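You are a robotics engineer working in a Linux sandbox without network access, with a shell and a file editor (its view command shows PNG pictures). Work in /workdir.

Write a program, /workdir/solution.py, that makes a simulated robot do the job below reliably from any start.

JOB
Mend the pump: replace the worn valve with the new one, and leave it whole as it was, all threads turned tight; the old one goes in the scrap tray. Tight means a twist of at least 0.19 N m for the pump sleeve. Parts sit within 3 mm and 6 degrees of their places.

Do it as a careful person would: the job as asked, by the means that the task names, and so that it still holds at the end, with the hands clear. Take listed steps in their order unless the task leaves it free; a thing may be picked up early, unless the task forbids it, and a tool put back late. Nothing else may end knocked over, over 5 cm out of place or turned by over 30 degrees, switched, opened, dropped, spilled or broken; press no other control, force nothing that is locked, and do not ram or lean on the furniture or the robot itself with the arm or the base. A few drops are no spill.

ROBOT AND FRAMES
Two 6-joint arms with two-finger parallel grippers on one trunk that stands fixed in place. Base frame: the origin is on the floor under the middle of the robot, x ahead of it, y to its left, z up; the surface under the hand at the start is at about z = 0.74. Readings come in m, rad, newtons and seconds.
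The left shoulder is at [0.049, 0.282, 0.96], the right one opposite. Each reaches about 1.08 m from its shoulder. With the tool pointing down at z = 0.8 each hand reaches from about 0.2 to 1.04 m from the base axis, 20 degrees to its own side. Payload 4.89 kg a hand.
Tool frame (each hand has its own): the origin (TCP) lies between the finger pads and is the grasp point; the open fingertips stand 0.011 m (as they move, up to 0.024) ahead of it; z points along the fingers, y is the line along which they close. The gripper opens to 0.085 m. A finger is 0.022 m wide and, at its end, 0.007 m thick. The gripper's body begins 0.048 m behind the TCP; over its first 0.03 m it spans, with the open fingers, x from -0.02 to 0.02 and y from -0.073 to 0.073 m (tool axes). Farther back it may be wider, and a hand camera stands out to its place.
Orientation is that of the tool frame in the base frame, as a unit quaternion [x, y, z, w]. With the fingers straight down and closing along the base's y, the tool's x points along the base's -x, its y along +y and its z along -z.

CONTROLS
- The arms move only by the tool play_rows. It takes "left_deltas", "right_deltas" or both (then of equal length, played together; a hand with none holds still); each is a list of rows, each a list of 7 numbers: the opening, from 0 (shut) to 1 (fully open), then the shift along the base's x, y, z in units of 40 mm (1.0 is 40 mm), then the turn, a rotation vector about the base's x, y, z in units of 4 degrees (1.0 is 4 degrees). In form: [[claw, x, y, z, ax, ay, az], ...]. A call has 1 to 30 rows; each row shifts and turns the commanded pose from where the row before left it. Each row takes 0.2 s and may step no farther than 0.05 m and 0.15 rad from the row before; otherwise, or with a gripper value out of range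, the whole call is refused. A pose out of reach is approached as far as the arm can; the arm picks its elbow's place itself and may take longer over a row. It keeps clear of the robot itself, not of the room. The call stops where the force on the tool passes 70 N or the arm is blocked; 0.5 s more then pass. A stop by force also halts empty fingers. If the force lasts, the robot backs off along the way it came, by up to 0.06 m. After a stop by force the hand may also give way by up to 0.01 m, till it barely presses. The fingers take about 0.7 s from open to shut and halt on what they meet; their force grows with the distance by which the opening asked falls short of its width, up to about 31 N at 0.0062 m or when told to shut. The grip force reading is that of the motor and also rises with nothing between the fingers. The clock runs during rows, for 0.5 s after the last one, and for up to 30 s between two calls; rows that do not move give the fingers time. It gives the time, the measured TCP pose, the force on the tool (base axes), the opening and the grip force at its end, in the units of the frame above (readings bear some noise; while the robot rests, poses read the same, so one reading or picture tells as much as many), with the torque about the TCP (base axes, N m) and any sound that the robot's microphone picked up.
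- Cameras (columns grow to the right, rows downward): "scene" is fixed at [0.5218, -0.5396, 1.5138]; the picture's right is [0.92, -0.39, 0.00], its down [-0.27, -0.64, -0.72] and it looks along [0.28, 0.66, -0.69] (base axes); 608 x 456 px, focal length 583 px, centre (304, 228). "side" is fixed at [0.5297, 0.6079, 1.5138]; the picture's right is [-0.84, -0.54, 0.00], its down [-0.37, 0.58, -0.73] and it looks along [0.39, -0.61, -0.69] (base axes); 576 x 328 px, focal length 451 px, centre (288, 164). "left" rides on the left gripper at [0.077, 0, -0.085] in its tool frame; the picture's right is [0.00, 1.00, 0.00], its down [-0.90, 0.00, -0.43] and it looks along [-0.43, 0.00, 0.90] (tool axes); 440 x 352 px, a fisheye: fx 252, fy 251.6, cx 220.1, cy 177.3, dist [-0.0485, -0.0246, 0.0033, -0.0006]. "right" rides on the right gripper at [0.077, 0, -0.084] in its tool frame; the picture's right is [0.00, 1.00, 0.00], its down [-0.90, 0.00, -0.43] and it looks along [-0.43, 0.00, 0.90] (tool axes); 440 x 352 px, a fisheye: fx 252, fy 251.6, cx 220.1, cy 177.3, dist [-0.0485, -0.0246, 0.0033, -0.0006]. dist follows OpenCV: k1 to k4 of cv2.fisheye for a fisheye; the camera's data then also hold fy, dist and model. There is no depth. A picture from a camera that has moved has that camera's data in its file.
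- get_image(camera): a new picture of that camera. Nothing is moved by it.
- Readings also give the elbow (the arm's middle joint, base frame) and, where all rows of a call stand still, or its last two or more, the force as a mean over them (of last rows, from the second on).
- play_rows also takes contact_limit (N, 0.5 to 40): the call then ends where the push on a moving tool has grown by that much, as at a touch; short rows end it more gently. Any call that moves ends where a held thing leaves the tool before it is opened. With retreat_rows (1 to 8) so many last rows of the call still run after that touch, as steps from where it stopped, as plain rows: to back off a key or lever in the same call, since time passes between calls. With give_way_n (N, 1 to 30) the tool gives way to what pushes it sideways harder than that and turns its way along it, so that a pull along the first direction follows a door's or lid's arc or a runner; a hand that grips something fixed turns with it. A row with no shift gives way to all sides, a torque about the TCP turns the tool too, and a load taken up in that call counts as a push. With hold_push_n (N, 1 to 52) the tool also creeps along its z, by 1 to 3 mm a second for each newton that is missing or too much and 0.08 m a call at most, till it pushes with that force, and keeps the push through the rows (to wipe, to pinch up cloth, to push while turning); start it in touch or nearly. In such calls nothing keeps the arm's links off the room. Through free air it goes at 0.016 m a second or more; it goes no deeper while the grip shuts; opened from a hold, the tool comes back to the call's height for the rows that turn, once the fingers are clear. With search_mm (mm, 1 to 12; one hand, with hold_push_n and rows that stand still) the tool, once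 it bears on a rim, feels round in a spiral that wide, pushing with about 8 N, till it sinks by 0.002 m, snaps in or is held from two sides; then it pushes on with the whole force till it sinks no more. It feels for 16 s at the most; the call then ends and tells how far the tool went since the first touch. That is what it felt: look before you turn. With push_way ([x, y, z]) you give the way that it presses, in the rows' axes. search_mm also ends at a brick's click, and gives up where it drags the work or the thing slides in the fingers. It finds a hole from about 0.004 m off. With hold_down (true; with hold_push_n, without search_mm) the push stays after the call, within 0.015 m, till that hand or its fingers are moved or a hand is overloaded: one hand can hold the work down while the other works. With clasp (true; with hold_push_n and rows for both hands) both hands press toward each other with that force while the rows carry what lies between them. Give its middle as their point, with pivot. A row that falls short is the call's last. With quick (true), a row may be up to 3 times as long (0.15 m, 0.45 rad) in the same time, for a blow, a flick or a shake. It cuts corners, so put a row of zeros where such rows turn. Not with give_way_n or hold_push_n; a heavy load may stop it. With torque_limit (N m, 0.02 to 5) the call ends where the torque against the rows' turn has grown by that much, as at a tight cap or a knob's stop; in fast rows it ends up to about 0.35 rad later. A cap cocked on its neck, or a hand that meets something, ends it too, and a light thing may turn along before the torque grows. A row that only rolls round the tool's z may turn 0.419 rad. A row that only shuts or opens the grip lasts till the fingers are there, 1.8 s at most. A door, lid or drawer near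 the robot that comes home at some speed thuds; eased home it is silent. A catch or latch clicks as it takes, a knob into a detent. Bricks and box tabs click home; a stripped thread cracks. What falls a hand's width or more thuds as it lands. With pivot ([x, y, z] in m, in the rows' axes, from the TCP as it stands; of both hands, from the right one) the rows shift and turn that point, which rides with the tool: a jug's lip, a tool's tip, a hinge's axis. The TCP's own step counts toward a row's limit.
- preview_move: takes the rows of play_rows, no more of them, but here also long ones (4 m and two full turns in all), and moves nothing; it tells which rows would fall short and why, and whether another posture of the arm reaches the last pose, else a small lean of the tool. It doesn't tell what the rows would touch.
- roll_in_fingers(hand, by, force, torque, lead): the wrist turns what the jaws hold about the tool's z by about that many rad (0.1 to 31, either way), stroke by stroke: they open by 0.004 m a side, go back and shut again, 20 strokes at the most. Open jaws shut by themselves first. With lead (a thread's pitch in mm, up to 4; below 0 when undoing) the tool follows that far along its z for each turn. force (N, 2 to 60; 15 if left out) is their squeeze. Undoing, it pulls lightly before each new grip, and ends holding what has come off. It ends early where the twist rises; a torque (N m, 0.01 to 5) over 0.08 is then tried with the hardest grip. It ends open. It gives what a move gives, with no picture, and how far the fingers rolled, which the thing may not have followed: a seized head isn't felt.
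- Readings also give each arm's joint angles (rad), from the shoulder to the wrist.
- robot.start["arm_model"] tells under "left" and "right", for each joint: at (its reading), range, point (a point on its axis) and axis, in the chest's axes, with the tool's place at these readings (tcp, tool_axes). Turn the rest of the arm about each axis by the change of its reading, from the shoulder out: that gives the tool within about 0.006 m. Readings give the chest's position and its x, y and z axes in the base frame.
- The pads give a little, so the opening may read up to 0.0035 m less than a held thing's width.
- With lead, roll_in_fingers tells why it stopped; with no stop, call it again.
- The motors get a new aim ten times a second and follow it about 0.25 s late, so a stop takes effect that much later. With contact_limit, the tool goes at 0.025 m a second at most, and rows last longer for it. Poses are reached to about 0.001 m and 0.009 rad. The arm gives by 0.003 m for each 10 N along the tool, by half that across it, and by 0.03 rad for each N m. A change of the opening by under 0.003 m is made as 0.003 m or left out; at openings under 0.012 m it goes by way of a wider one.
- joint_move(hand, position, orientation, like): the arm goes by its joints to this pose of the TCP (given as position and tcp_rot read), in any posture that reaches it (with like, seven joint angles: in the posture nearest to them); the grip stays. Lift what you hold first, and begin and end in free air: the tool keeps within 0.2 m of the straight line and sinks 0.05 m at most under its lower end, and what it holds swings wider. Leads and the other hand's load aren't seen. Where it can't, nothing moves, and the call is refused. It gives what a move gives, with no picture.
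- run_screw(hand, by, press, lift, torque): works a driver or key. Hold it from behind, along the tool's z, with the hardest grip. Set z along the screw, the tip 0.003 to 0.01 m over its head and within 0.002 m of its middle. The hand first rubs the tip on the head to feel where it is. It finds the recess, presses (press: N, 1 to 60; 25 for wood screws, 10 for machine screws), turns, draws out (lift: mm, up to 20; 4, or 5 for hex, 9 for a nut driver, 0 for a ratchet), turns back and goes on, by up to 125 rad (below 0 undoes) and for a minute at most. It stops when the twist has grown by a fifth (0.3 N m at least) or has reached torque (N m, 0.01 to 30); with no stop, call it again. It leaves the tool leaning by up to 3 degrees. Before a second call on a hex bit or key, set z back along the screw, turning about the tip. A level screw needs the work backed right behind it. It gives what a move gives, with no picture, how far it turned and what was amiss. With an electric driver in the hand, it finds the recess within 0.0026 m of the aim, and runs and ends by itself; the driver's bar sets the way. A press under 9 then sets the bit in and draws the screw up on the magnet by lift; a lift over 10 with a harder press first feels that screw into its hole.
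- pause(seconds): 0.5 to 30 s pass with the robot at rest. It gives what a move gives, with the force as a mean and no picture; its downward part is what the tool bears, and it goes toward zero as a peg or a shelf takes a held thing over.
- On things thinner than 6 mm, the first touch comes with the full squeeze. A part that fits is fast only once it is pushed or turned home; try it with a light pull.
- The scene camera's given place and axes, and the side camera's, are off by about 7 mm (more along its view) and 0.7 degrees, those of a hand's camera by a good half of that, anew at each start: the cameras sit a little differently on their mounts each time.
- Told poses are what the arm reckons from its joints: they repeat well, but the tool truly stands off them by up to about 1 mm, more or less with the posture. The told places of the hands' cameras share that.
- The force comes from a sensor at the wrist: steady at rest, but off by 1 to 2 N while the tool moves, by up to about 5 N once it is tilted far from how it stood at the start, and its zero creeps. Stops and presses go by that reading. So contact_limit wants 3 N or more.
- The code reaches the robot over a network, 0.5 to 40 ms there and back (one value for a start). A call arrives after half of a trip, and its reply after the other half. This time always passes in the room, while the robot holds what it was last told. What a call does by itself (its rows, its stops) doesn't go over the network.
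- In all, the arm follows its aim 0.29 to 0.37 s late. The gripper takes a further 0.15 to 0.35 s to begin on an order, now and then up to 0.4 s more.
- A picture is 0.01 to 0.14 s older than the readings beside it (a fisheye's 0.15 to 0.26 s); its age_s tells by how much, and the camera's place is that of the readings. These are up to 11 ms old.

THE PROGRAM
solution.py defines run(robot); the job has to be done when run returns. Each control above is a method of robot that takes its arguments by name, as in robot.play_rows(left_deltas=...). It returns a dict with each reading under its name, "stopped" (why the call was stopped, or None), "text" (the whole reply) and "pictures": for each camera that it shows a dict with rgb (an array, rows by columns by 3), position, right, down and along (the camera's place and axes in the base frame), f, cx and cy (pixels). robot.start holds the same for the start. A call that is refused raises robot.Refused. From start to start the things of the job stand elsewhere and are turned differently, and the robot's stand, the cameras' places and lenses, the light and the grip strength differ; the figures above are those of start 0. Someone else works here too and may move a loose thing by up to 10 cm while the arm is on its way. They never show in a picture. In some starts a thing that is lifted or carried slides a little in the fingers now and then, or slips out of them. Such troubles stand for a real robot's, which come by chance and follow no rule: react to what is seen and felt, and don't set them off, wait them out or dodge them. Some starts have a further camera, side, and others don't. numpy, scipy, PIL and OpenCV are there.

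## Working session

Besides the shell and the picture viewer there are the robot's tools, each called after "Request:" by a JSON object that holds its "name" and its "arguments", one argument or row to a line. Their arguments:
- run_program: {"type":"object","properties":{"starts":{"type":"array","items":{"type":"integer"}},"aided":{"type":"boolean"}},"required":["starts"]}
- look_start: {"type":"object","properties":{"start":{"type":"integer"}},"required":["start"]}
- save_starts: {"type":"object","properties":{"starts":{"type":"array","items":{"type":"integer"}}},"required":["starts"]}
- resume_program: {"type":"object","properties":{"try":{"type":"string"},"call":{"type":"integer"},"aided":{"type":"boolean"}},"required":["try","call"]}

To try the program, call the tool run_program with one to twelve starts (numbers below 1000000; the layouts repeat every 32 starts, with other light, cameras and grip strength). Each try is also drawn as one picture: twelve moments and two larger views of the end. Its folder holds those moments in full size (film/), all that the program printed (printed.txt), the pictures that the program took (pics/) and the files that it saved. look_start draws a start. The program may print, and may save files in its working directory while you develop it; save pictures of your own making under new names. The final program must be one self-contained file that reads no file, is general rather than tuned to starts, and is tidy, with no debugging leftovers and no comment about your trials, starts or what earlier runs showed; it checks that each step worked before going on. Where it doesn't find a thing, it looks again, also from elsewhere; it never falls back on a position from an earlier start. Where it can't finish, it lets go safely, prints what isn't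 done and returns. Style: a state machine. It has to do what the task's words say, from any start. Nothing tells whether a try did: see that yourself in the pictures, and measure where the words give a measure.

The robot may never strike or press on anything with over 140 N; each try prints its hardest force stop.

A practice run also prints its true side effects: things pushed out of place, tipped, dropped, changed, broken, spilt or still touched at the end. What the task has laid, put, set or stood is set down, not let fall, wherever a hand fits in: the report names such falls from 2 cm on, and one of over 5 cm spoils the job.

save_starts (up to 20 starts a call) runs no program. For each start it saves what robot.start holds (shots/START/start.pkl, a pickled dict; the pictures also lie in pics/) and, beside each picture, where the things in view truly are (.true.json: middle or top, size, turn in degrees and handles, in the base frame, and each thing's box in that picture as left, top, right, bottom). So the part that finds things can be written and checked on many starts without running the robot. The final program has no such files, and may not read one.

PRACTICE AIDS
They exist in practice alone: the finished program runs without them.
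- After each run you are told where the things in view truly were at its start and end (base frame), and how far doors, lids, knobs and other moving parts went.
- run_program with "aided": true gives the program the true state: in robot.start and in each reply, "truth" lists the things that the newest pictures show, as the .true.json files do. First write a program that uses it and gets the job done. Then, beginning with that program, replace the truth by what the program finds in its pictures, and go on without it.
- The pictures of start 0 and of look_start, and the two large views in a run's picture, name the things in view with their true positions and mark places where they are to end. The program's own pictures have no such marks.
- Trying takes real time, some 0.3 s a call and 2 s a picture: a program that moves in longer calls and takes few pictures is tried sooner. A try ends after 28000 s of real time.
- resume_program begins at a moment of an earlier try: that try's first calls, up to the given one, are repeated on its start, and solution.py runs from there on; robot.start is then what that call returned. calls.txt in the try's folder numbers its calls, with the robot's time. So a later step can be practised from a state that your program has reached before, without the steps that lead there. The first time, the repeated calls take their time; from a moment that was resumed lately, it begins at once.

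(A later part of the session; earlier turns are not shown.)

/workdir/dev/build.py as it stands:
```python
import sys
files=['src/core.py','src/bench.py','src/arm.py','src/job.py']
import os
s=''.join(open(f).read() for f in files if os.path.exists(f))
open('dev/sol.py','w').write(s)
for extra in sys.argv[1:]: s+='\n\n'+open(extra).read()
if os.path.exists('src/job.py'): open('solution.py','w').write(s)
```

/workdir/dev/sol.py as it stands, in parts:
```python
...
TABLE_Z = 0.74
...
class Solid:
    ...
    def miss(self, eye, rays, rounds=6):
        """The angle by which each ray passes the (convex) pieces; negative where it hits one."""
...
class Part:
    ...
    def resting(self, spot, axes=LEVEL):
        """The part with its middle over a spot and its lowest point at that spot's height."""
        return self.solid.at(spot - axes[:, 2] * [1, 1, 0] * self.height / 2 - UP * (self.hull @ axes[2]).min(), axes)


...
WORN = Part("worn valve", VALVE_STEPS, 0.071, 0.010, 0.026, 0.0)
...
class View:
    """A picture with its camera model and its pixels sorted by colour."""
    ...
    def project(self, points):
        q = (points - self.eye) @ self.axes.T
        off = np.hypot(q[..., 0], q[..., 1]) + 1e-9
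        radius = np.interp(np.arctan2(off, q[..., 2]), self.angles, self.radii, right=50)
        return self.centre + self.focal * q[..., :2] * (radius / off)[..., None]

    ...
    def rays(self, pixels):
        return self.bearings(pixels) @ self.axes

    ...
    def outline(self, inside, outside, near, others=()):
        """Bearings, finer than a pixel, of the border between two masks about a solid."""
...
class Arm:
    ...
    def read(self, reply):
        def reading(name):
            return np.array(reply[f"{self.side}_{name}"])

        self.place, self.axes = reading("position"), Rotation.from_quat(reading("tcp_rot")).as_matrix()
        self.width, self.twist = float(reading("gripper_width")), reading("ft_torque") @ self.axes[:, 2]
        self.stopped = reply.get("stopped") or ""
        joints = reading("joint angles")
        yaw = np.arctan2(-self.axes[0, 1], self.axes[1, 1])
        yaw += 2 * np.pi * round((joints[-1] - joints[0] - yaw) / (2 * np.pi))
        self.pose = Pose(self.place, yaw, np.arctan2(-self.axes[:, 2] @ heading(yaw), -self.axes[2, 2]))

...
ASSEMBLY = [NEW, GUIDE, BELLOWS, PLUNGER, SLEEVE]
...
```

```bash
cd /workdir && sed -i 's/round((joints\[-1\] - joints\[0\] - yaw)/round((self.sign * (joints[-1] - joints[0]) - yaw)/' src/arm.py && python3 dev/build.py dev/trace.py && cat > dev/u.py <<'E'
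import sys,pickle,time,glob,json; sys.path[:0]=['dev']
from sol import *
from types import SimpleNamespace as NS
np.set_printoptions(linewidth=200,suppress=True,precision=2)
PARTS={p.name:p for p in [WORN]+ASSEMBLY}
def load(run): return pickle.load(open(f'runs/{run}/log.pkl','rb'))
def view(l): return View(l['cam'],l['arm'] and NS(**l['arm']))
def tr(l,name): return next((t for t in l['truth'] or [] if t['name']==name and 'centre' in t),None)
def zoom(v,solid,half=45,sc=4,pts=None,centre=None):
    c=np.rint(v.project(solid.middle if centre is None else centre)).astype(int); x0,y0=c-half
    ys,xs=np.mgrid[0:2*half*sc,0:2*half*sc]; px=np.stack([(xs+.5)/sc-.5+x0,(ys+.5)/sc-.5+y0],-1).astype(np.float32)
    im=cv2.remap(v.rgb,px,None,cv2.INTER_CUBIC); im=(255*(im.clip(0,255)/255)**0.7).astype(np.uint8)
    if solid is not None:
        m=(solid.miss(v.eye,v.rays(px[::2,::2].reshape(-1,2)),5)<0).reshape(half*sc,half*sc).astype(np.uint8); e=np.argwhere(m>cv2.erode(m,np.ones((2,2))))*2
        im[e[::2,0],e[::2,1]]=(255,0,255)
    if pts is not None and len(pts):
        for u in (v.project(v.eye+pts@v.axes)-[x0,y0]+.5)*sc-.5:
            if 0<=u.min() and u.max()<2*half*sc-1: im[int(round(u[1])),int(round(u[0]))]=(255,255,0)
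    return im
def save(ims,n,f='view/m.png'):
    h=max(i.shape[0] for i in ims); w=max(i.shape[1] for i in ims)
    W=np.zeros((h*((len(ims)+n-1)//n),w*n,3),np.uint8)
    for k,i in enumerate(ims): W[k//n*h:k//n*h+i.shape[0],k%n*w:k%n*w+i.shape[1]]=i
    cv2.imwrite(f,W[...,::-1])
E
cat > /tmp/t.py <<'E'
exec(open('dev/u.py').read())
ims=[]
for l in load('011_start10'):
    if l['state']=='pick_up':
        p=PARTS[l['part']]; t=tr(l,p.name); v=view(l); s=p.resting(np.array([*t['centre'][:2],TABLE_Z]))
        h={'new valve':25,'valve guide':33,'pump sleeve':75}.get(p.name,50)*(1.35 if len(ims)%2 else 1)
        ims.append(cv2.resize(zoom(v,s,int(h),int(round(180/h))+1,v.outline(~v.ground,v.ground,s)),(340,340),interpolation=cv2.INTER_NEAREST))
save(ims[::2]+ims[1::2],5)
E
python3 /tmp/t.py
```

```text
(no output)
```

View /workdir/view/m.png

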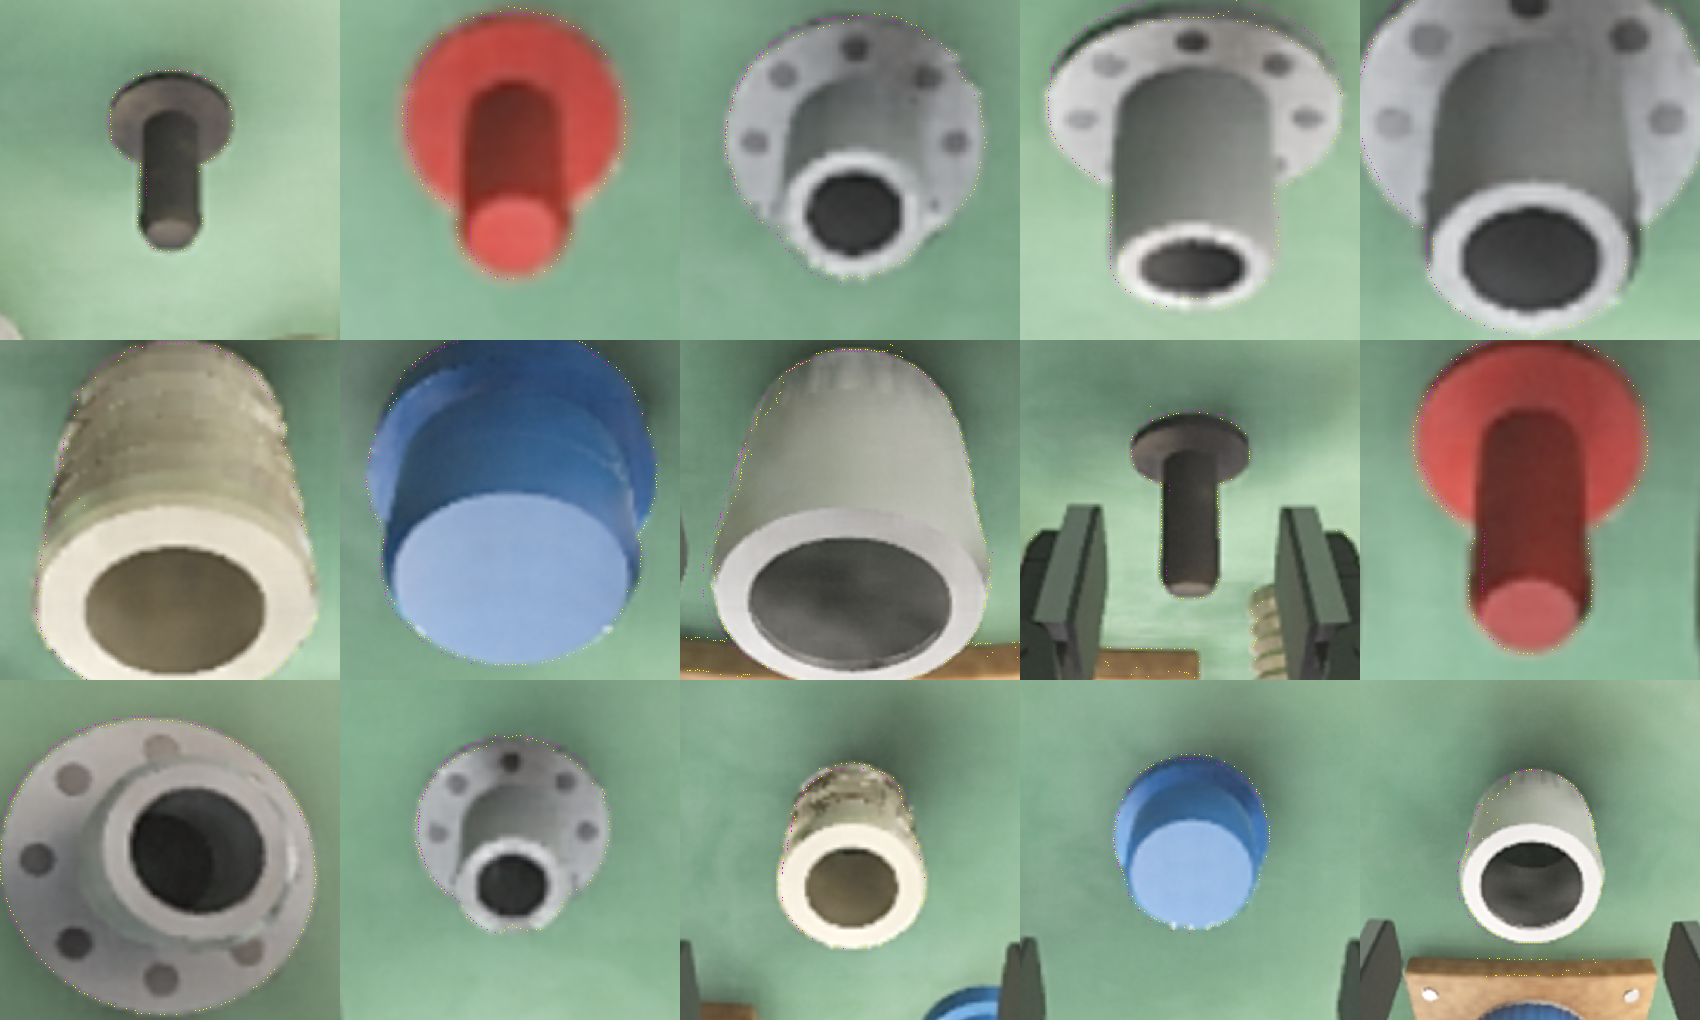

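```bash
cd /workdir && ls && wc -l src/*.py && cat src/core.py
```

```text
dev
pics
runs
shots
solution.py
src
start0
view
  258 src/arm.py
  207 src/bench.py
  387 src/core.py
  411 src/job.py
 1263 total
"""Mend the carboy pump: swap its worn valve for the new one and put it together again.

The job is a state machine (Job). It keeps a model of the bench (Bench), which it fills
from pictures (View) and uses to plan clear moves for the arms (Arm).
"""
from collections import Counter
from dataclasses import dataclass, replace
from functools import lru_cache
from itertools import chain

import cv2
import numpy as np
from scipy.spatial.transform import Rotation

TABLE_Z = 0.74
UP = np.array([0.0, 0.0, 1.0])
LEVEL = np.eye(3)


def turn(vector):
    return Rotation.from_rotvec(vector).as_matrix()


def unit(vectors):
    return vectors / np.linalg.norm(vectors, axis=-1, keepdims=True)


def heading(angle):
    return np.array([np.cos(angle), np.sin(angle), 0.0])


def tipped(yaw, tilt):
    """Axes whose z leans from the vertical by tilt, toward the heading yaw."""
    return turn(UP * yaw) @ turn([0, tilt, 0])


def apart(a, b):
    """Distance in the table's plane."""
    return np.linalg.norm(np.asarray(a)[..., :2] - np.asarray(b)[..., :2], axis=-1)


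def grid(*axes):
    return np.stack(np.meshgrid(*axes, indexing="ij"), -1).reshape(-1, len(axes))


def ring(radius, z, count=12):
    return np.array([radius * heading(2 * np.pi * k / count) + UP * z for k in range(count)])


def frame(half_x, half_y, z):
    """Points round a rectangle."""
    points = grid(*[np.linspace(-1, 1, 5)] * 2, [1])
    return points[np.abs(points[:, :2]).max(1) == 1] * [half_x, half_y, z]


# ------------------------------------------------------------------ shapes

def slab(half_x, half_y, corner, low, high, edge=0.0):
    """The signed distance to a box with rounded corners and edges."""
    def distance(p):
        a, b = np.abs(p[..., 0]) - half_x + corner, np.abs(p[..., 1]) - half_y + corner
        side = np.hypot(np.maximum(a, 0), np.maximum(b, 0)) + np.minimum(np.maximum(a, b), 0) - corner + edge
        lid = np.abs(p[..., 2] - (low + high) / 2) - (high - low) / 2 + edge
        return np.hypot(np.maximum(side, 0), np.maximum(lid, 0)) + np.minimum(np.maximum(side, lid), 0) - edge
    return distance


def disc(radius, low, high, edge=0.0):
    return slab(radius, radius, radius, low, high, edge)


def wedge(half_x, half_y, ridge_y, height):
    """The signed distance to a block that narrows to a ridge along x."""
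    def distance(p):
        y, z = p[..., 1] - ridge_y, p[..., 2] - height
        faces = [(side * y * height + z * run) / np.hypot(height, run) for side, run in ((1, half_y - ridge_y), (-1, half_y + ridge_y))]
        return np.max([*faces, -p[..., 2], np.abs(p[..., 0]) - half_x], axis=0)
    return distance


def hollow(outer, inner):
    return lambda p: np.maximum(outer(p), -inner(p))


@dataclass(eq=False)
class Solid:
    """A union of pieces at a place. Its origin is the middle of its foot; span is its bounding radius."""
    pieces: list
    height: float
    span: float
    place: np.ndarray = None
    axes: np.ndarray = None

    def at(self, place, axes=LEVEL):
        return replace(self, place=np.array(place, float), axes=axes)

    @property
    def axis(self):
        return self.axes[:, 2]

    @property
    def tilt(self):
        return np.arccos(np.clip(self.axis[2], -1, 1))

    @property
    def azimuth(self):
        return np.arctan2(self.axis[1], self.axis[0])

    @property
    def standing(self):
        return self.tilt < 0.3

    @property
    def inverted(self):
        return self.tilt > np.pi - 0.3

    @property
    def lying(self):
        return not (self.standing or self.inverted)

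    @property
    def middle(self):
        return self.place + self.axis * self.height / 2

    def distance(self, points):
        local = (points - self.place) @ self.axes
        return np.min([piece(local) for piece in self.pieces], axis=0)

    def miss(self, eye, rays, rounds=6):
        """The angle by which each ray passes the (convex) pieces; negative where it hits one."""
        start, ways = (eye - self.place) @ self.axes, rays @ self.axes
        best, rows, steps = np.full(len(rays), np.inf), np.arange(len(rays)), np.linspace(-1, 1, 7)
        for piece in self.pieces:
            depth, reach = rays @ (self.middle - eye), self.span
            for _ in range(rounds):
                depths = depth[:, None] + reach * steps
                values = piece(start + depths[..., None] * ways[:, None])
                nearest = values.argmin(1)
                depth, reach = depths[rows, nearest], reach / 3
            best = np.minimum(best, values[rows, nearest] / np.maximum(depth, 0.02))
        return best


@dataclass(eq=False)
class Part:
    """A loose, round part of the pump."""
    name: str
    steps: list     # its outside as discs: radius, low, high, rounding of the edges
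    seat: float     # the height of its foot over the table, when it is in the pump
    width: float    # its width where it is gripped
    grip: float     # the height of that grip over its foot
    rim: float      # the opening at which the fingertips bear on its top
    colour: str = None

    def __post_init__(self):
        self.height, self.radius = self.steps[-1][2], self.steps[0][0]
        self.solid = Solid([disc(*step) for step in self.steps], self.height, np.hypot(self.radius, self.height / 2))
        self.hull = np.vstack([ring(radius, z, 16) for radius, *ends, _ in self.steps for z in ends])
        self.lying_tilt = np.pi / 2 + np.arctan2(self.radius - self.steps[-1][0], self.height - self.steps[0][2])

    def hold(self, solid):
        """The height of the grip over the foot and the width there; upside down, the part is taken by its foot."""
        return (self.steps[0][2] * 0.4, 2 * self.radius) if solid.inverted else (self.grip, self.width)

    def resting(self, spot, axes=LEVEL):
        """The part with its middle over a spot and its lowest point at that spot's height."""
        return self.solid.at(spot - axes[:, 2] * [1, 1, 0] * self.height / 2 - UP * (self.hull @ axes[2]).min(), axes)


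VALVE_STEPS = [(0.013, 0, 0.004, 0.0005), (0.005, 0, 0.034, 0.0005)]
WORN = Part("worn valve", VALVE_STEPS, 0.071, 0.010, 0.026, 0.0)
NEW = Part("new valve", VALVE_STEPS, 0.071, 0.010, 0.026, 0.0, "red")
GUIDE = Part("valve guide", [(0.0195, 0, 0.004, 0.0005), (0.0105, 0, 0.028, 0.0005)], 0.075, 0.021, 0.020, 0.015)
BELLOWS = Part("pump bellows", [(0.0185, 0, 0.046, 0.001)], 0.079, 0.038, 0.026, 0.024)
PLUNGER = Part("pump plunger", [(0.023, 0, 0.013, 0.001), (0.018, 0, 0.034, 0.0015)], 0.118, 0.0365, 0.021, 0.014, "blue")
SLEEVE = Part("pump sleeve", [(0.028, 0, 0.062, 0.002)], 0.071, 0.056, 0.036, 0.043)

PLATE = Solid([slab(0.0542, 0.0742, 0.0025, 0, 0.018)], 0.018, 0.093)
BODY = Solid([disc(0.04, 0, 0.062, 0.004), disc(0.03, 0, 0.071), disc(0.0245, 0, 0.087)], 0.087, 0.06)
SPOUT = Solid([slab(0.066, 0.008, 0.008, 0, 0.075)], 0.075, 0.08)
KNOB = Solid([disc(0.0178, 0, 0.019, 0.0015), disc(0.0189, -0.0001, 0.0001)], 0.019, 0.03)
TRAY = Solid([hollow(slab(0.065, 0.05, 0.01, 0, 0.022), slab(0.056, 0.041, 0.005, 0.004, 0.05))], 0.022, 0.085)
LEAFLET = Solid([wedge(0.22, 0.105, 0.057, 0.28)], 0.28, 0.3)
TRAY_FLOOR = 0.004
KNOB_FOOT = SLEEVE.seat + SLEEVE.height

# What should be seen where, for a thing standing at the origin: points and a score for each colour.
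PUMP_LOOKS = [(ring(0.006, 0.142, 4), {"blue": 2}), (ring(0.012, 0.095, 4), {"pale": 1, "green": -2}),
              (ring(0.047, 0.018, 8), {"wood": 1, "green": -2}), (ring(0.11, 0, 8), {"green": 1})]
PLATE_LOOKS = [(frame(0.05, 0.07, 0.018), {"green": -1}), (frame(0.064, 0.084, 0.01), {"wood": -1})]
SPOUT_LOOKS = [(grid(np.arange(0.06, 0.11, 0.005), [0], [0.062]), {"pale": 1})]
TRAY_LOOKS = [(np.vstack([frame(0.058, 0.043, 0.02), frame(0.03, 0.02, 0.01)]), {"yellow": 1, "green": -1}),
              (frame(0.076, 0.061, 0.01), {"yellow": -1})]
LEAFLET_LOOKS = [(np.vstack([frame(0.2, 0.088, 0), [0, -0.092, 0] + grid(np.linspace(-0.2, 0.2, 5), [0.15], [0.26]),
                             [0, -0.092, 0] + grid(np.linspace(-0.2, 0.2, 5), [0.075], [0.13])]), {"pale": 0.5, "green": -2}),
                 (frame(0.225, 0.11, 0), {"green": 1})]


def fingertip(width):
    """How far the fingertips stand ahead of the TCP at this opening."""
    return np.interp(width, [0.02, 0.038, 0.056, 0.07, 0.085], [0.024, 0.0225, 0.0196, 0.016, 0.011])


@lru_cache(maxsize=None)
def finger_spheres(width):
    """Both fingers as spheres (x, y, z, radius) in the tool frame."""
    tip = fingertip(width)
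    finger = np.vstack([
        grid([-0.0073, 0, 0.0073], [width / 2 + 0.0036], tip - np.arange(0.0036, 0.04, 0.0055), [0.0038]),
        grid([-0.007, 0.007], [width / 2 + 0.009], [tip - 0.026, tip - 0.035], [0.007]),
        grid([-0.009, 0.009], [width / 2 + 0.016], [tip - 0.045], [0.012]),
        grid([-0.009, 0.009], [width / 3 + 0.032], [tip - 0.06], [0.012]),
        grid([-0.009, 0.009], [width / 5 + 0.044], [tip / 2 - 0.061], [0.013]),
        grid([-0.009, 0.009], [width / 12 + 0.054], [-0.075], [0.014]),
        grid([-0.009, 0.009], [0.014], [-0.066], [0.018])])
    return np.vstack([finger, finger * [1, -1, 1, 1]])


HAND_SPHERES = np.array([[0, 0, -0.1, 0.045], [0, 0, -0.14, 0.046], [0, 0, -0.18, 0.05], [0, 0, -0.24, 0.065],
                         [-0.045, 0, -0.11, 0.027], [0.055, 0, -0.115, 0.021], [0.083, 0, -0.097, 0.028]])
CAMERA_PLACE, CAMERA_WAY = np.array([0.077, 0, -0.085]), np.array([-0.43, 0, 0.9])


# ------------------------------------------------------------------ pictures

class View:
    """A picture with its camera model and its pixels sorted by colour."""

    def __init__(self, picture, arm=None):
        self.rgb = picture["rgb"].astype(np.float32)
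        self.size = np.array(self.rgb.shape[1::-1])
        self.focal = np.array([picture["f"], picture.get("fy", picture["f"])])
        self.centre = np.array([picture["cx"], picture["cy"]])
        self.angles = np.linspace(0, 1.3, 600)
        if picture.get("model") == "fisheye":
            self.radii = self.angles * np.polyval([*picture["dist"][::-1], 1], self.angles ** 2)
        else:
            self.radii = np.tan(self.angles)
        u, _, vt = np.linalg.svd([picture["right"], picture["down"], picture["along"]])
        self.told = np.array(picture["position"]), u @ vt
        self.eye, self.axes = self.pose(arm.mount if arm else np.zeros(6))
        self.hidden = self.blind_spots(arm)
        self.sort_colours()

    def pose(self, mount):
        """The camera's place and axes, given the error of its mount (shift and turn)."""
        eye, axes = self.told
        return eye + mount[:3] @ axes, turn(mount[3:]) @ axes

    def project(self, points):
        q = (points - self.eye) @ self.axes.T
        off = np.hypot(q[..., 0], q[..., 1]) + 1e-9
        radius = np.interp(np.arctan2(off, q[..., 2]), self.angles, self.radii, right=50)
        return self.centre + self.focal * q[..., :2] * (radius / off)[..., None]

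    def bearings(self, pixels):
        q = (pixels - self.centre) / self.focal
        radius = np.linalg.norm(q, axis=-1, keepdims=True) + 1e-9
        angle = np.interp(radius, self.radii, self.angles)
        return np.concatenate([q / radius * np.sin(angle), np.cos(angle)], -1)

    def rays(self, pixels):
        return self.bearings(pixels) @ self.axes

    def on_level(self, pixels, z):
        rays = self.rays(pixels)
        return self.eye + rays * (z - self.eye[2]) / np.minimum(rays[..., 2:], -1e-3)

    def sample(self, image, points):
        """The image's values where these points show; zero where they don't."""
        columns, rows = np.moveaxis(np.clip(np.rint(self.project(points)).astype(int), 0, self.size - 1), -1, 0)
        return image[rows, columns] * ~self.hidden[rows, columns]

    def blind_spots(self, arm):
        """The pixels at the picture's rim and, for a hand's camera, behind the fingers."""
        def spot(pixel, radius, value):
            cv2.circle(mask, np.rint(pixel).astype(int).tolist(), round(radius), value, -1)

        mask = np.full(self.rgb.shape[:2], arm is not None, np.uint8)
        if arm:
            spot(self.centre, 0.9 * self.focal[0], 0)
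            for *centre, radius in finger_spheres(arm.width):
                centre = arm.place + arm.axes @ centre
                spot(self.project(centre), self.focal[0] * radius / np.linalg.norm(centre - self.eye) + 3, 1)
        return np.pad(mask[3:-3, 3:-3], 3, constant_values=1) > 0

    def sort_colours(self):
        """Colours are taken relative to the table's green, which cancels the camera's cast."""
        smooth = np.log(cv2.GaussianBlur(self.rgb, (0, 0), 0.7) + 4)
        red, blue, light = smooth[..., 0] - smooth[..., 1], smooth[..., 2] - smooth[..., 1], smooth[..., 1]
        top = grid(np.arange(0.45, 1.15, 0.01), np.arange(-0.6, 0.6, 0.01), [TABLE_Z])
        samples = np.stack([self.sample(channel, top) for channel in (red, blue, light)], 1)
        green = samples[(samples[:, 0] < -0.12) & (samples[:, 1] < -0.03) & (samples[:, 1] > -0.55)]
        table = np.median(green, axis=0) if len(green) > 20 else [-0.33, -0.26, 4.95]
        red, blue, light = red - table[0], blue - table[1], light - table[2]
        self.light = light
        self.green = (red < 0.19) & (red > -0.16) & (np.abs(blue) < 0.17) & (red + blue < 0.22) & (light > -1.3)
        self.wood = (red > 0.43) & (red < 0.85) & (blue > -0.35) & (blue < -0.02) & (light > -0.85)
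        self.yellow = (blue < -0.35) & (red > 0.2) & (light > -0.9)
        self.red = red > 0.95
        self.blue = (blue > 0.28) & (blue - red > 0.2)
        self.pale = (red > 0.2) & (red < 0.48) & (blue > -0.02) & (blue < 0.36) & (light > -0.6)
        self.ground = self.green | self.wood | self.yellow

    def pixels(self, mask, near=None):
        """The visible pixels of a mask, or only those about a solid."""
        pixels = np.argwhere(mask & ~self.hidden)[:, ::-1]
        return pixels[self.within(near, self.rays(pixels), 0.015)] if near else pixels

    def within(self, solid, rays, slack):
        offset = solid.middle - self.eye
        return rays @ unit(offset) > np.sqrt(max(0, 1 - (solid.span + slack) ** 2 / (offset @ offset)))

    def covered(self, solids, rays, slack=0.012):
        """Which rays hit one of the solids, or pass it by less than an angle."""
        hit = np.zeros(len(rays), bool)
        for solid in solids:
            near = self.within(solid, rays, 0.01) & ~hit
            hit[near] = solid.miss(self.eye, rays[near], 4) < slack
        return hit

    def outline(self, inside, outside, near, others=()):
        """Bearings, finer than a pixel, of the border between two masks about a solid."""
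        body = cv2.GaussianBlur(inside.astype(np.float32), (0, 0), 1.2)
        filled = (body > 0.5).astype(np.uint8)
        pixels = self.pixels(filled > cv2.erode(filled, cv2.getStructuringElement(cv2.MORPH_CROSS, (3, 3))), near)
        pixels = pixels[~self.covered(others, self.rays(pixels))]
        if not len(pixels):
            return np.zeros((0, 3))
        x, y = pixels.T
        outward = unit(np.stack([body[y, x - 1] - body[y, x + 1], body[y - 1, x] - body[y + 1, x]], 1) + 1e-9)
        steps = np.linspace(-2.5, 3.5, 13)
        across = (pixels[:, None] + steps[:, None] * outward[:, None]).astype(np.float32)
        backed = cv2.remap((outside & ~self.hidden).astype(np.uint8), across[:, -2:], None, cv2.INTER_NEAREST).all(1)
        colours = cv2.remap(self.rgb, across, None, cv2.INTER_LINEAR)
        colours -= colours[:, -2:].mean(1, keepdims=True)
        change = colours[:, :2].mean(1, keepdims=True)
        share = np.clip((colours * change).sum(-1) / ((change ** 2).sum(-1) + 1), 0, 1)
        depth = steps[0] - 0.25 + 0.5 * share.sum(1)
        return self.bearings(pixels + depth[:, None] * outward)[backed]

    def errors(self, solid, outline, mount=None):
        """How many pixels each point of an outline lies outside the solid."""
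        eye, axes = (self.eye, self.axes) if mount is None else self.pose(mount)
        return solid.miss(eye, outline @ axes) * self.focal[0]


def solve(errors, spread, scales):
    """Robust least squares. errors(x) gives pixels; x is expected within about +-spread of zero."""
    spread = np.array(spread, float)
    x, size = np.zeros(len(spread)), len(spread)
    for scale in scales:
        now = errors(x * spread)
        slopes = np.stack([(errors((x + 0.05 * step) * spread) - now) / 0.05 for step in np.eye(size)], 1)
        weighted = slopes.T / (1 + (now / scale) ** 2) ** 2 / 4
        x -= np.linalg.solve(weighted @ slopes + np.eye(size), weighted @ now + x)
    return x * spread


def posed(points, poses):
    """A thing's points for each of its poses (x, y, yaw) on the table."""
    (x, y, z), cos, sin = points.T, np.cos(poses[:, 2:]), np.sin(poses[:, 2:])
    return np.stack(np.broadcast_arrays(poses[:, :1] + cos * x - sin * y, poses[:, 1:2] + sin * x + cos * y, TABLE_Z + z), -1)


def vote(views, looks, poses):
    """For each pose, how well the views agree with a thing's looks."""
    total = np.zeros(len(poses))
    for points, scores in looks:
        world = posed(points, poses)
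        for view in views:
            total += view.sample(sum(score * getattr(view, colour) for colour, score in scores.items()), world).mean(1)
    return total


def best_pose(views, solid, looks, poses, step, yaw_step, least):
    """The solid at the place, near one of the poses, that suits its looks best; None if no view scores enough."""
    if not len(poses):
        return None
    for shrink in (2, 4, 8, 16):
        scores = vote(views, looks, poses)
        ties = poses[scores > scores.max() - 1e-6]
        best = ties[np.argmin(apart(ties, ties.mean(0)))]
        poses = best + grid(*[np.arange(-3, 4)] * 3) * [step, step, yaw_step] / shrink
    if max(vote([view], looks, best[None])[0] for view in views) < least:
        return None
    return solid.at([*best[:2], TABLE_Z], turn(UP * best[2]))
```

```bash
cd /workdir && cat src/bench.py
```

```text
# ------------------------------------------------------------------ the bench

class Bench:
    """What is known to stand where."""
    CELL = 0.01
    XS, YS = np.arange(0.25, 1.5, CELL), np.arange(-0.9, 0.9, CELL)
    CELLS = grid(XS, YS, [TABLE_Z])

    def __init__(self):
        self.seen_bare = np.zeros(len(self.CELLS), bool)
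        self.pump = self.plate = self.spout = self.tray = self.leaflet = None
        self.stack = [WORN, GUIDE, BELLOWS, PLUNGER, SLEEVE]
        self.loose, self.avoid = {}, []

    def seated(self, part):
        return part.solid.at(self.pump + UP * part.seat)

    def stack_top(self):
        return TABLE_Z + max([BODY.height] + [part.seat + part.height for part in self.stack])

    def uprights(self, skip=None):
        """All that stands up from the ground, which is the table, the plate and the tray."""
        solids = [self.leaflet, self.spout] + [solid for part, solid in self.loose.items() if part is not skip]
        if self.pump is not None:
            solids += [BODY.at(self.pump)] + [self.seated(part) for part in self.stack if part is not skip]
        return [solid for solid in solids if solid]

    def obstacles(self, skip=None):
        return self.uprights(skip) + [solid for solid in (self.plate, self.tray) if solid]

    def note_bare(self, view):
        self.seen_bare |= view.sample(view.green, self.CELLS)

    def maps(self):
        """For each cell, how far it lies inside the bare table top, and inside the table's edge."""
        bare = self.seen_bare.reshape(len(self.XS), len(self.YS)).astype(np.uint8)
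        bare = cv2.morphologyEx(bare, cv2.MORPH_OPEN, np.ones((5, 5), np.uint8))
        _, labels = cv2.connectedComponents(bare)
        bare = (labels == 1 + np.bincount(labels.ravel(), minlength=2)[1:].argmax()).astype(np.uint8)
        top = np.zeros_like(bare)
        if bare.any():
            cv2.fillConvexPoly(top, cv2.convexHull(cv2.findNonZero(bare)), 1)
        return [self.CELL * cv2.distanceTransform(np.pad(mask, 1), cv2.DIST_L2, 3)[1:-1, 1:-1] for mask in (bare, top)]

    def on_table(self, points):
        index = np.rint((points[..., :2] - self.CELLS[0, :2]) / self.CELL).astype(int)
        index = np.clip(index, 0, [len(self.XS) - 1, len(self.YS) - 1])
        return self.maps()[1][index[..., 0], index[..., 1]] > 1.5 * self.CELL

    def free_spots(self, arm, skip=None):
        """Spots of bare table with room round them, the handiest first."""
        bare, top = (distances.ravel() for distances in self.maps())
        spots = self.CELLS[(bare > 0.05) & (top > 0.08)]
        room = np.min([solid.distance(spots + UP * 0.01) - (0.04 if solid is self.leaflet else 0)
                       for solid in self.obstacles(skip)], axis=0)
        reach = apart(spots, arm.base)
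        cost = apart(spots, self.pump) + 3 * np.maximum(reach - 0.8, 0) + 3 * np.maximum(0.55 - reach, 0)
        order = np.argsort(cost + 6 * np.maximum(0.08 - room, 0))
        chosen = list(self.avoid)
        for spot in spots[order[room[order] > 0.05]]:
            if all(apart(spot, other) > 0.04 for other in chosen):
                chosen.append(spot)
            if len(chosen) == len(self.avoid) + 5:
                break
        return chosen[len(self.avoid):]

    def find_furniture(self, views, keep_pump=False):
        """Place the pump, the tray and the leaflet, as far as the views show them."""
        def candidates(foot, step, yaws):
            poses = grid(np.arange(0.35, 1.4, step), np.arange(-0.8, 0.8, step), yaws)
            return poses[self.on_table(posed(foot, poses)).all(1)]

        body = best_pose(views, BODY, PUMP_LOOKS, candidates(ring(0.03, 0, 4), 0.012, [0.0]), 0.012, 0, 2.8)
        if body:
            self.pump = self.pump if keep_pump else body.place
            poses = candidates(ring(0.03, 0, 4), 0.025, np.arange(0, np.pi, 0.5))
            self.tray = best_pose(views, TRAY, TRAY_LOOKS, poses, 0.025, 0.5, 0.45)
            poses = candidates(grid([-0.16, 0.16], [-0.06, 0.03], [0]), 0.03, np.arange(0, 2 * np.pi, 0.15))
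            facing = apart(posed(np.array([[0, -0.1, 0]]), poses)[:, 0], self.pump) < apart(poses, self.pump)
            self.leaflet = best_pose(views, LEAFLET, LEAFLET_LOOKS, poses[facing], 0.03, 0.15, 0.5)

    def find_tray(self, view):
        """Place the tray anew, near where it was; tell whether the view shows it."""
        poses = self.tray.place * [1, 1, 0] + grid(*[np.arange(-0.16, 0.161, 0.02)] * 2, np.arange(0, np.pi, 0.4))
        tray = best_pose([view], TRAY, TRAY_LOOKS, poses, 0.02, 0.4, 0.45)
        self.tray = tray or self.tray
        return tray is not None

    def measure_pump(self, views, arm):
        """Fit the pump's axis and the error of the camera's mount together; tell whether they fit."""
        pump = self.pump
        knob = KNOB.at(pump + UP * KNOB_FOOT)
        plate = best_pose(views, PLATE, PLATE_LOOKS, grid(pump[:1], pump[1:2], np.arange(0, np.pi, 0.1)), 0.004, 0.1, -np.inf)
        outlines = [(view, view.outline(view.blue, ~view.blue, knob)[::2], view.outline(view.wood, view.green, plate)[::3])
                    for view in views]

        def solids(x):
            return knob.at(knob.place + [*x[6:8], 0]), plate.at(pump + [*x[6:8], 0] + [*x[8:10], 0], plate.axes @ turn(UP * x[10]))

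        def errors(x):
            return np.concatenate([view.errors(solid, outline, x[:6])
                                   for view, *both in outlines for solid, outline in zip(solids(x), both)])

        x = solve(errors, [0.004] * 3 + [0.008] * 3 + [0.01] * 2 + [0.002] * 2 + [0.1], [30, 15, 8, 4, 2, 1.5, 1, 1, 1])
        fitting = np.abs(errors(x)) < 1
        knob, self.plate = solids(x)
        self.pump = knob.place - UP * KNOB_FOOT
        if fitting.sum() < 60 * len(views) or fitting.mean() < 0.7:
            return False
        arm.mount = x[:6]
        for view in views:
            view.eye, view.axes = view.pose(arm.mount)
        yaws = np.arange(-np.pi, np.pi, 0.02)
        yaw = yaws[np.argmax(vote(views, SPOUT_LOOKS, grid(self.pump[:1], self.pump[1:2], yaws)))]
        self.spout = SPOUT.at(self.pump + 0.066 * heading(yaw), turn(UP * yaw))
        return True

    def strays(self, view, part):
        """Where the view shows a patch that may be the part and that nothing else explains."""
        odd = cv2.morphologyEx((~view.ground).astype(np.uint8), cv2.MORPH_OPEN, np.ones((3, 3), np.uint8))
        pixels = view.pixels(odd > 0)
        level = TABLE_Z + part.height / 3
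        pixels = pixels[self.on_table(view.on_level(pixels, level))]
        pixels = pixels[~view.covered(self.uprights(part), view.rays(pixels))]
        odd[:] = 0
        odd[pixels[:, 1], pixels[:, 0]] = 1
        _, labels, stats, centres = cv2.connectedComponentsWithStats(cv2.morphologyEx(odd, cv2.MORPH_OPEN, np.ones((3, 3), np.uint8)))
        found = []
        for label in 1 + np.flatnonzero(stats[1:, cv2.CC_STAT_AREA] > 15):
            middle = view.on_level(centres[label], level)
            area = stats[label, cv2.CC_STAT_AREA] * (np.linalg.norm(middle - view.eye) / view.focal[0]) ** 2
            size = area / (np.pi * part.radius ** 2)
            if 0.35 < size < 3 and self.right_colour(view, labels == label, part):
                found.append((abs(np.log(size / 1.3)), middle))
        return [middle for _, middle in sorted(found, key=lambda pair: pair[0])]

    @staticmethod
    def right_colour(view, where, part):
        return all((getattr(view, colour)[where].mean() > 0.3) == (colour == part.colour) for colour in ("red", "blue"))

    def fit_part(self, views, part, guesses, spread):
        """The best of the guesses, fitted to the part's outline in the views, or None if none fits.

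        spread tells how far a guess may be off: across the table, in height, in azimuth and in tilt.
        """
        others = self.uprights(part)
        outlines = [(view, view.outline(~view.ground, view.ground, guesses[0], others)) for view in views]
        if min(len(outline) for _, outline in outlines) < 20:
            return None

        def errors(solid):
            return np.concatenate([view.errors(solid, outline) for view, outline in outlines])

        def fitted(guess):
            def moved(x):
                axes = tipped(guess.azimuth + x[3], guess.tilt + x[4])
                return guess.at(guess.middle + x[:3] - axes[:, 2] * part.height / 2, axes)
            return moved(solve(lambda x: errors(moved(x)), [spread[0], *spread], [12, 6, 3, 2, 1.5, 1, 1]))

        best = min(map(fitted, guesses), key=lambda solid: np.minimum(np.abs(errors(solid)), 3).sum())
        return best if all(self.agrees(view, part, best) for view in views) else None

    def agrees(self, view, part, solid):
        """Whether the part, placed so, fills its place in the view and has ground round it."""
        pixels = view.pixels(np.indices(view.hidden.shape).sum(0) % 2 == 0, solid)
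        pixels = pixels[~view.covered(self.uprights(part), view.rays(pixels))]
        errors = solid.miss(view.eye, view.rays(pixels), 4) * view.focal[0]
        inside, around = (tuple(pixels[chosen, ::-1].T) for chosen in (errors < -1, (errors > 2) & (errors < 5)))
        if min(len(inside[0]), len(around[0])) < 15:
            return False
        return view.ground[inside].mean() < 0.15 and view.ground[around].mean() > 0.7 and self.right_colour(view, inside, part)

    def track(self, view, part):
        """Place the part anew, near where it was; tell whether the view shows it there."""
        known = self.loose[part]
        solid = self.fit_part([view], part, [known], [0.004, 1e-5, 0.1 if known.lying else 1e-4, 1e-4])
        if solid:
            self.loose[part] = solid
        return solid is not None

    def identify(self, views, part, middle):
        """Place the part near a point, standing, lying or upside down; tell whether it is there."""
        spot = np.array([*middle[:2], self.ground_height(middle)])
        postures = [(0, 0), (0, np.pi)] + [(azimuth, part.lying_tilt) for azimuth in np.arange(8) * np.pi / 4]
        solid = self.fit_part(views, part, [part.resting(spot, tipped(*posture)) for posture in postures], [0.01, 0.005, 0.4, 0.1])
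        if solid and not solid.lying:
            spot = np.array([*solid.middle[:2], self.ground_height(solid.middle)])
            upright = part.resting(spot, tipped(0, np.pi * round(solid.tilt / np.pi)))
            solid = self.fit_part(views[-1:], part, [upright], [0.004, 1e-5, 1e-4, 1e-4]) or solid
        if solid:
            self.loose[part] = solid
        return solid is not None

    def ground_height(self, point):
        if self.plate.distance(np.array([*point[:2], self.plate.middle[2]])) < 0:
            return TABLE_Z + PLATE.height
        return TABLE_Z + (TRAY_FLOOR if self.in_tray(point, 0) else 0)

    def in_tray(self, point, slack):
        return (np.abs((point - self.tray.place) @ self.tray.axes)[:2] < np.array([0.056, 0.041]) - slack).all()

    def gone(self, view):
        """The loose parts in whose places the view shows bare table."""
        return [part for part, solid in self.loose.items()
                if view.sample(view.green, solid.middle + ring(0.004, 0, 6)).all()]
```

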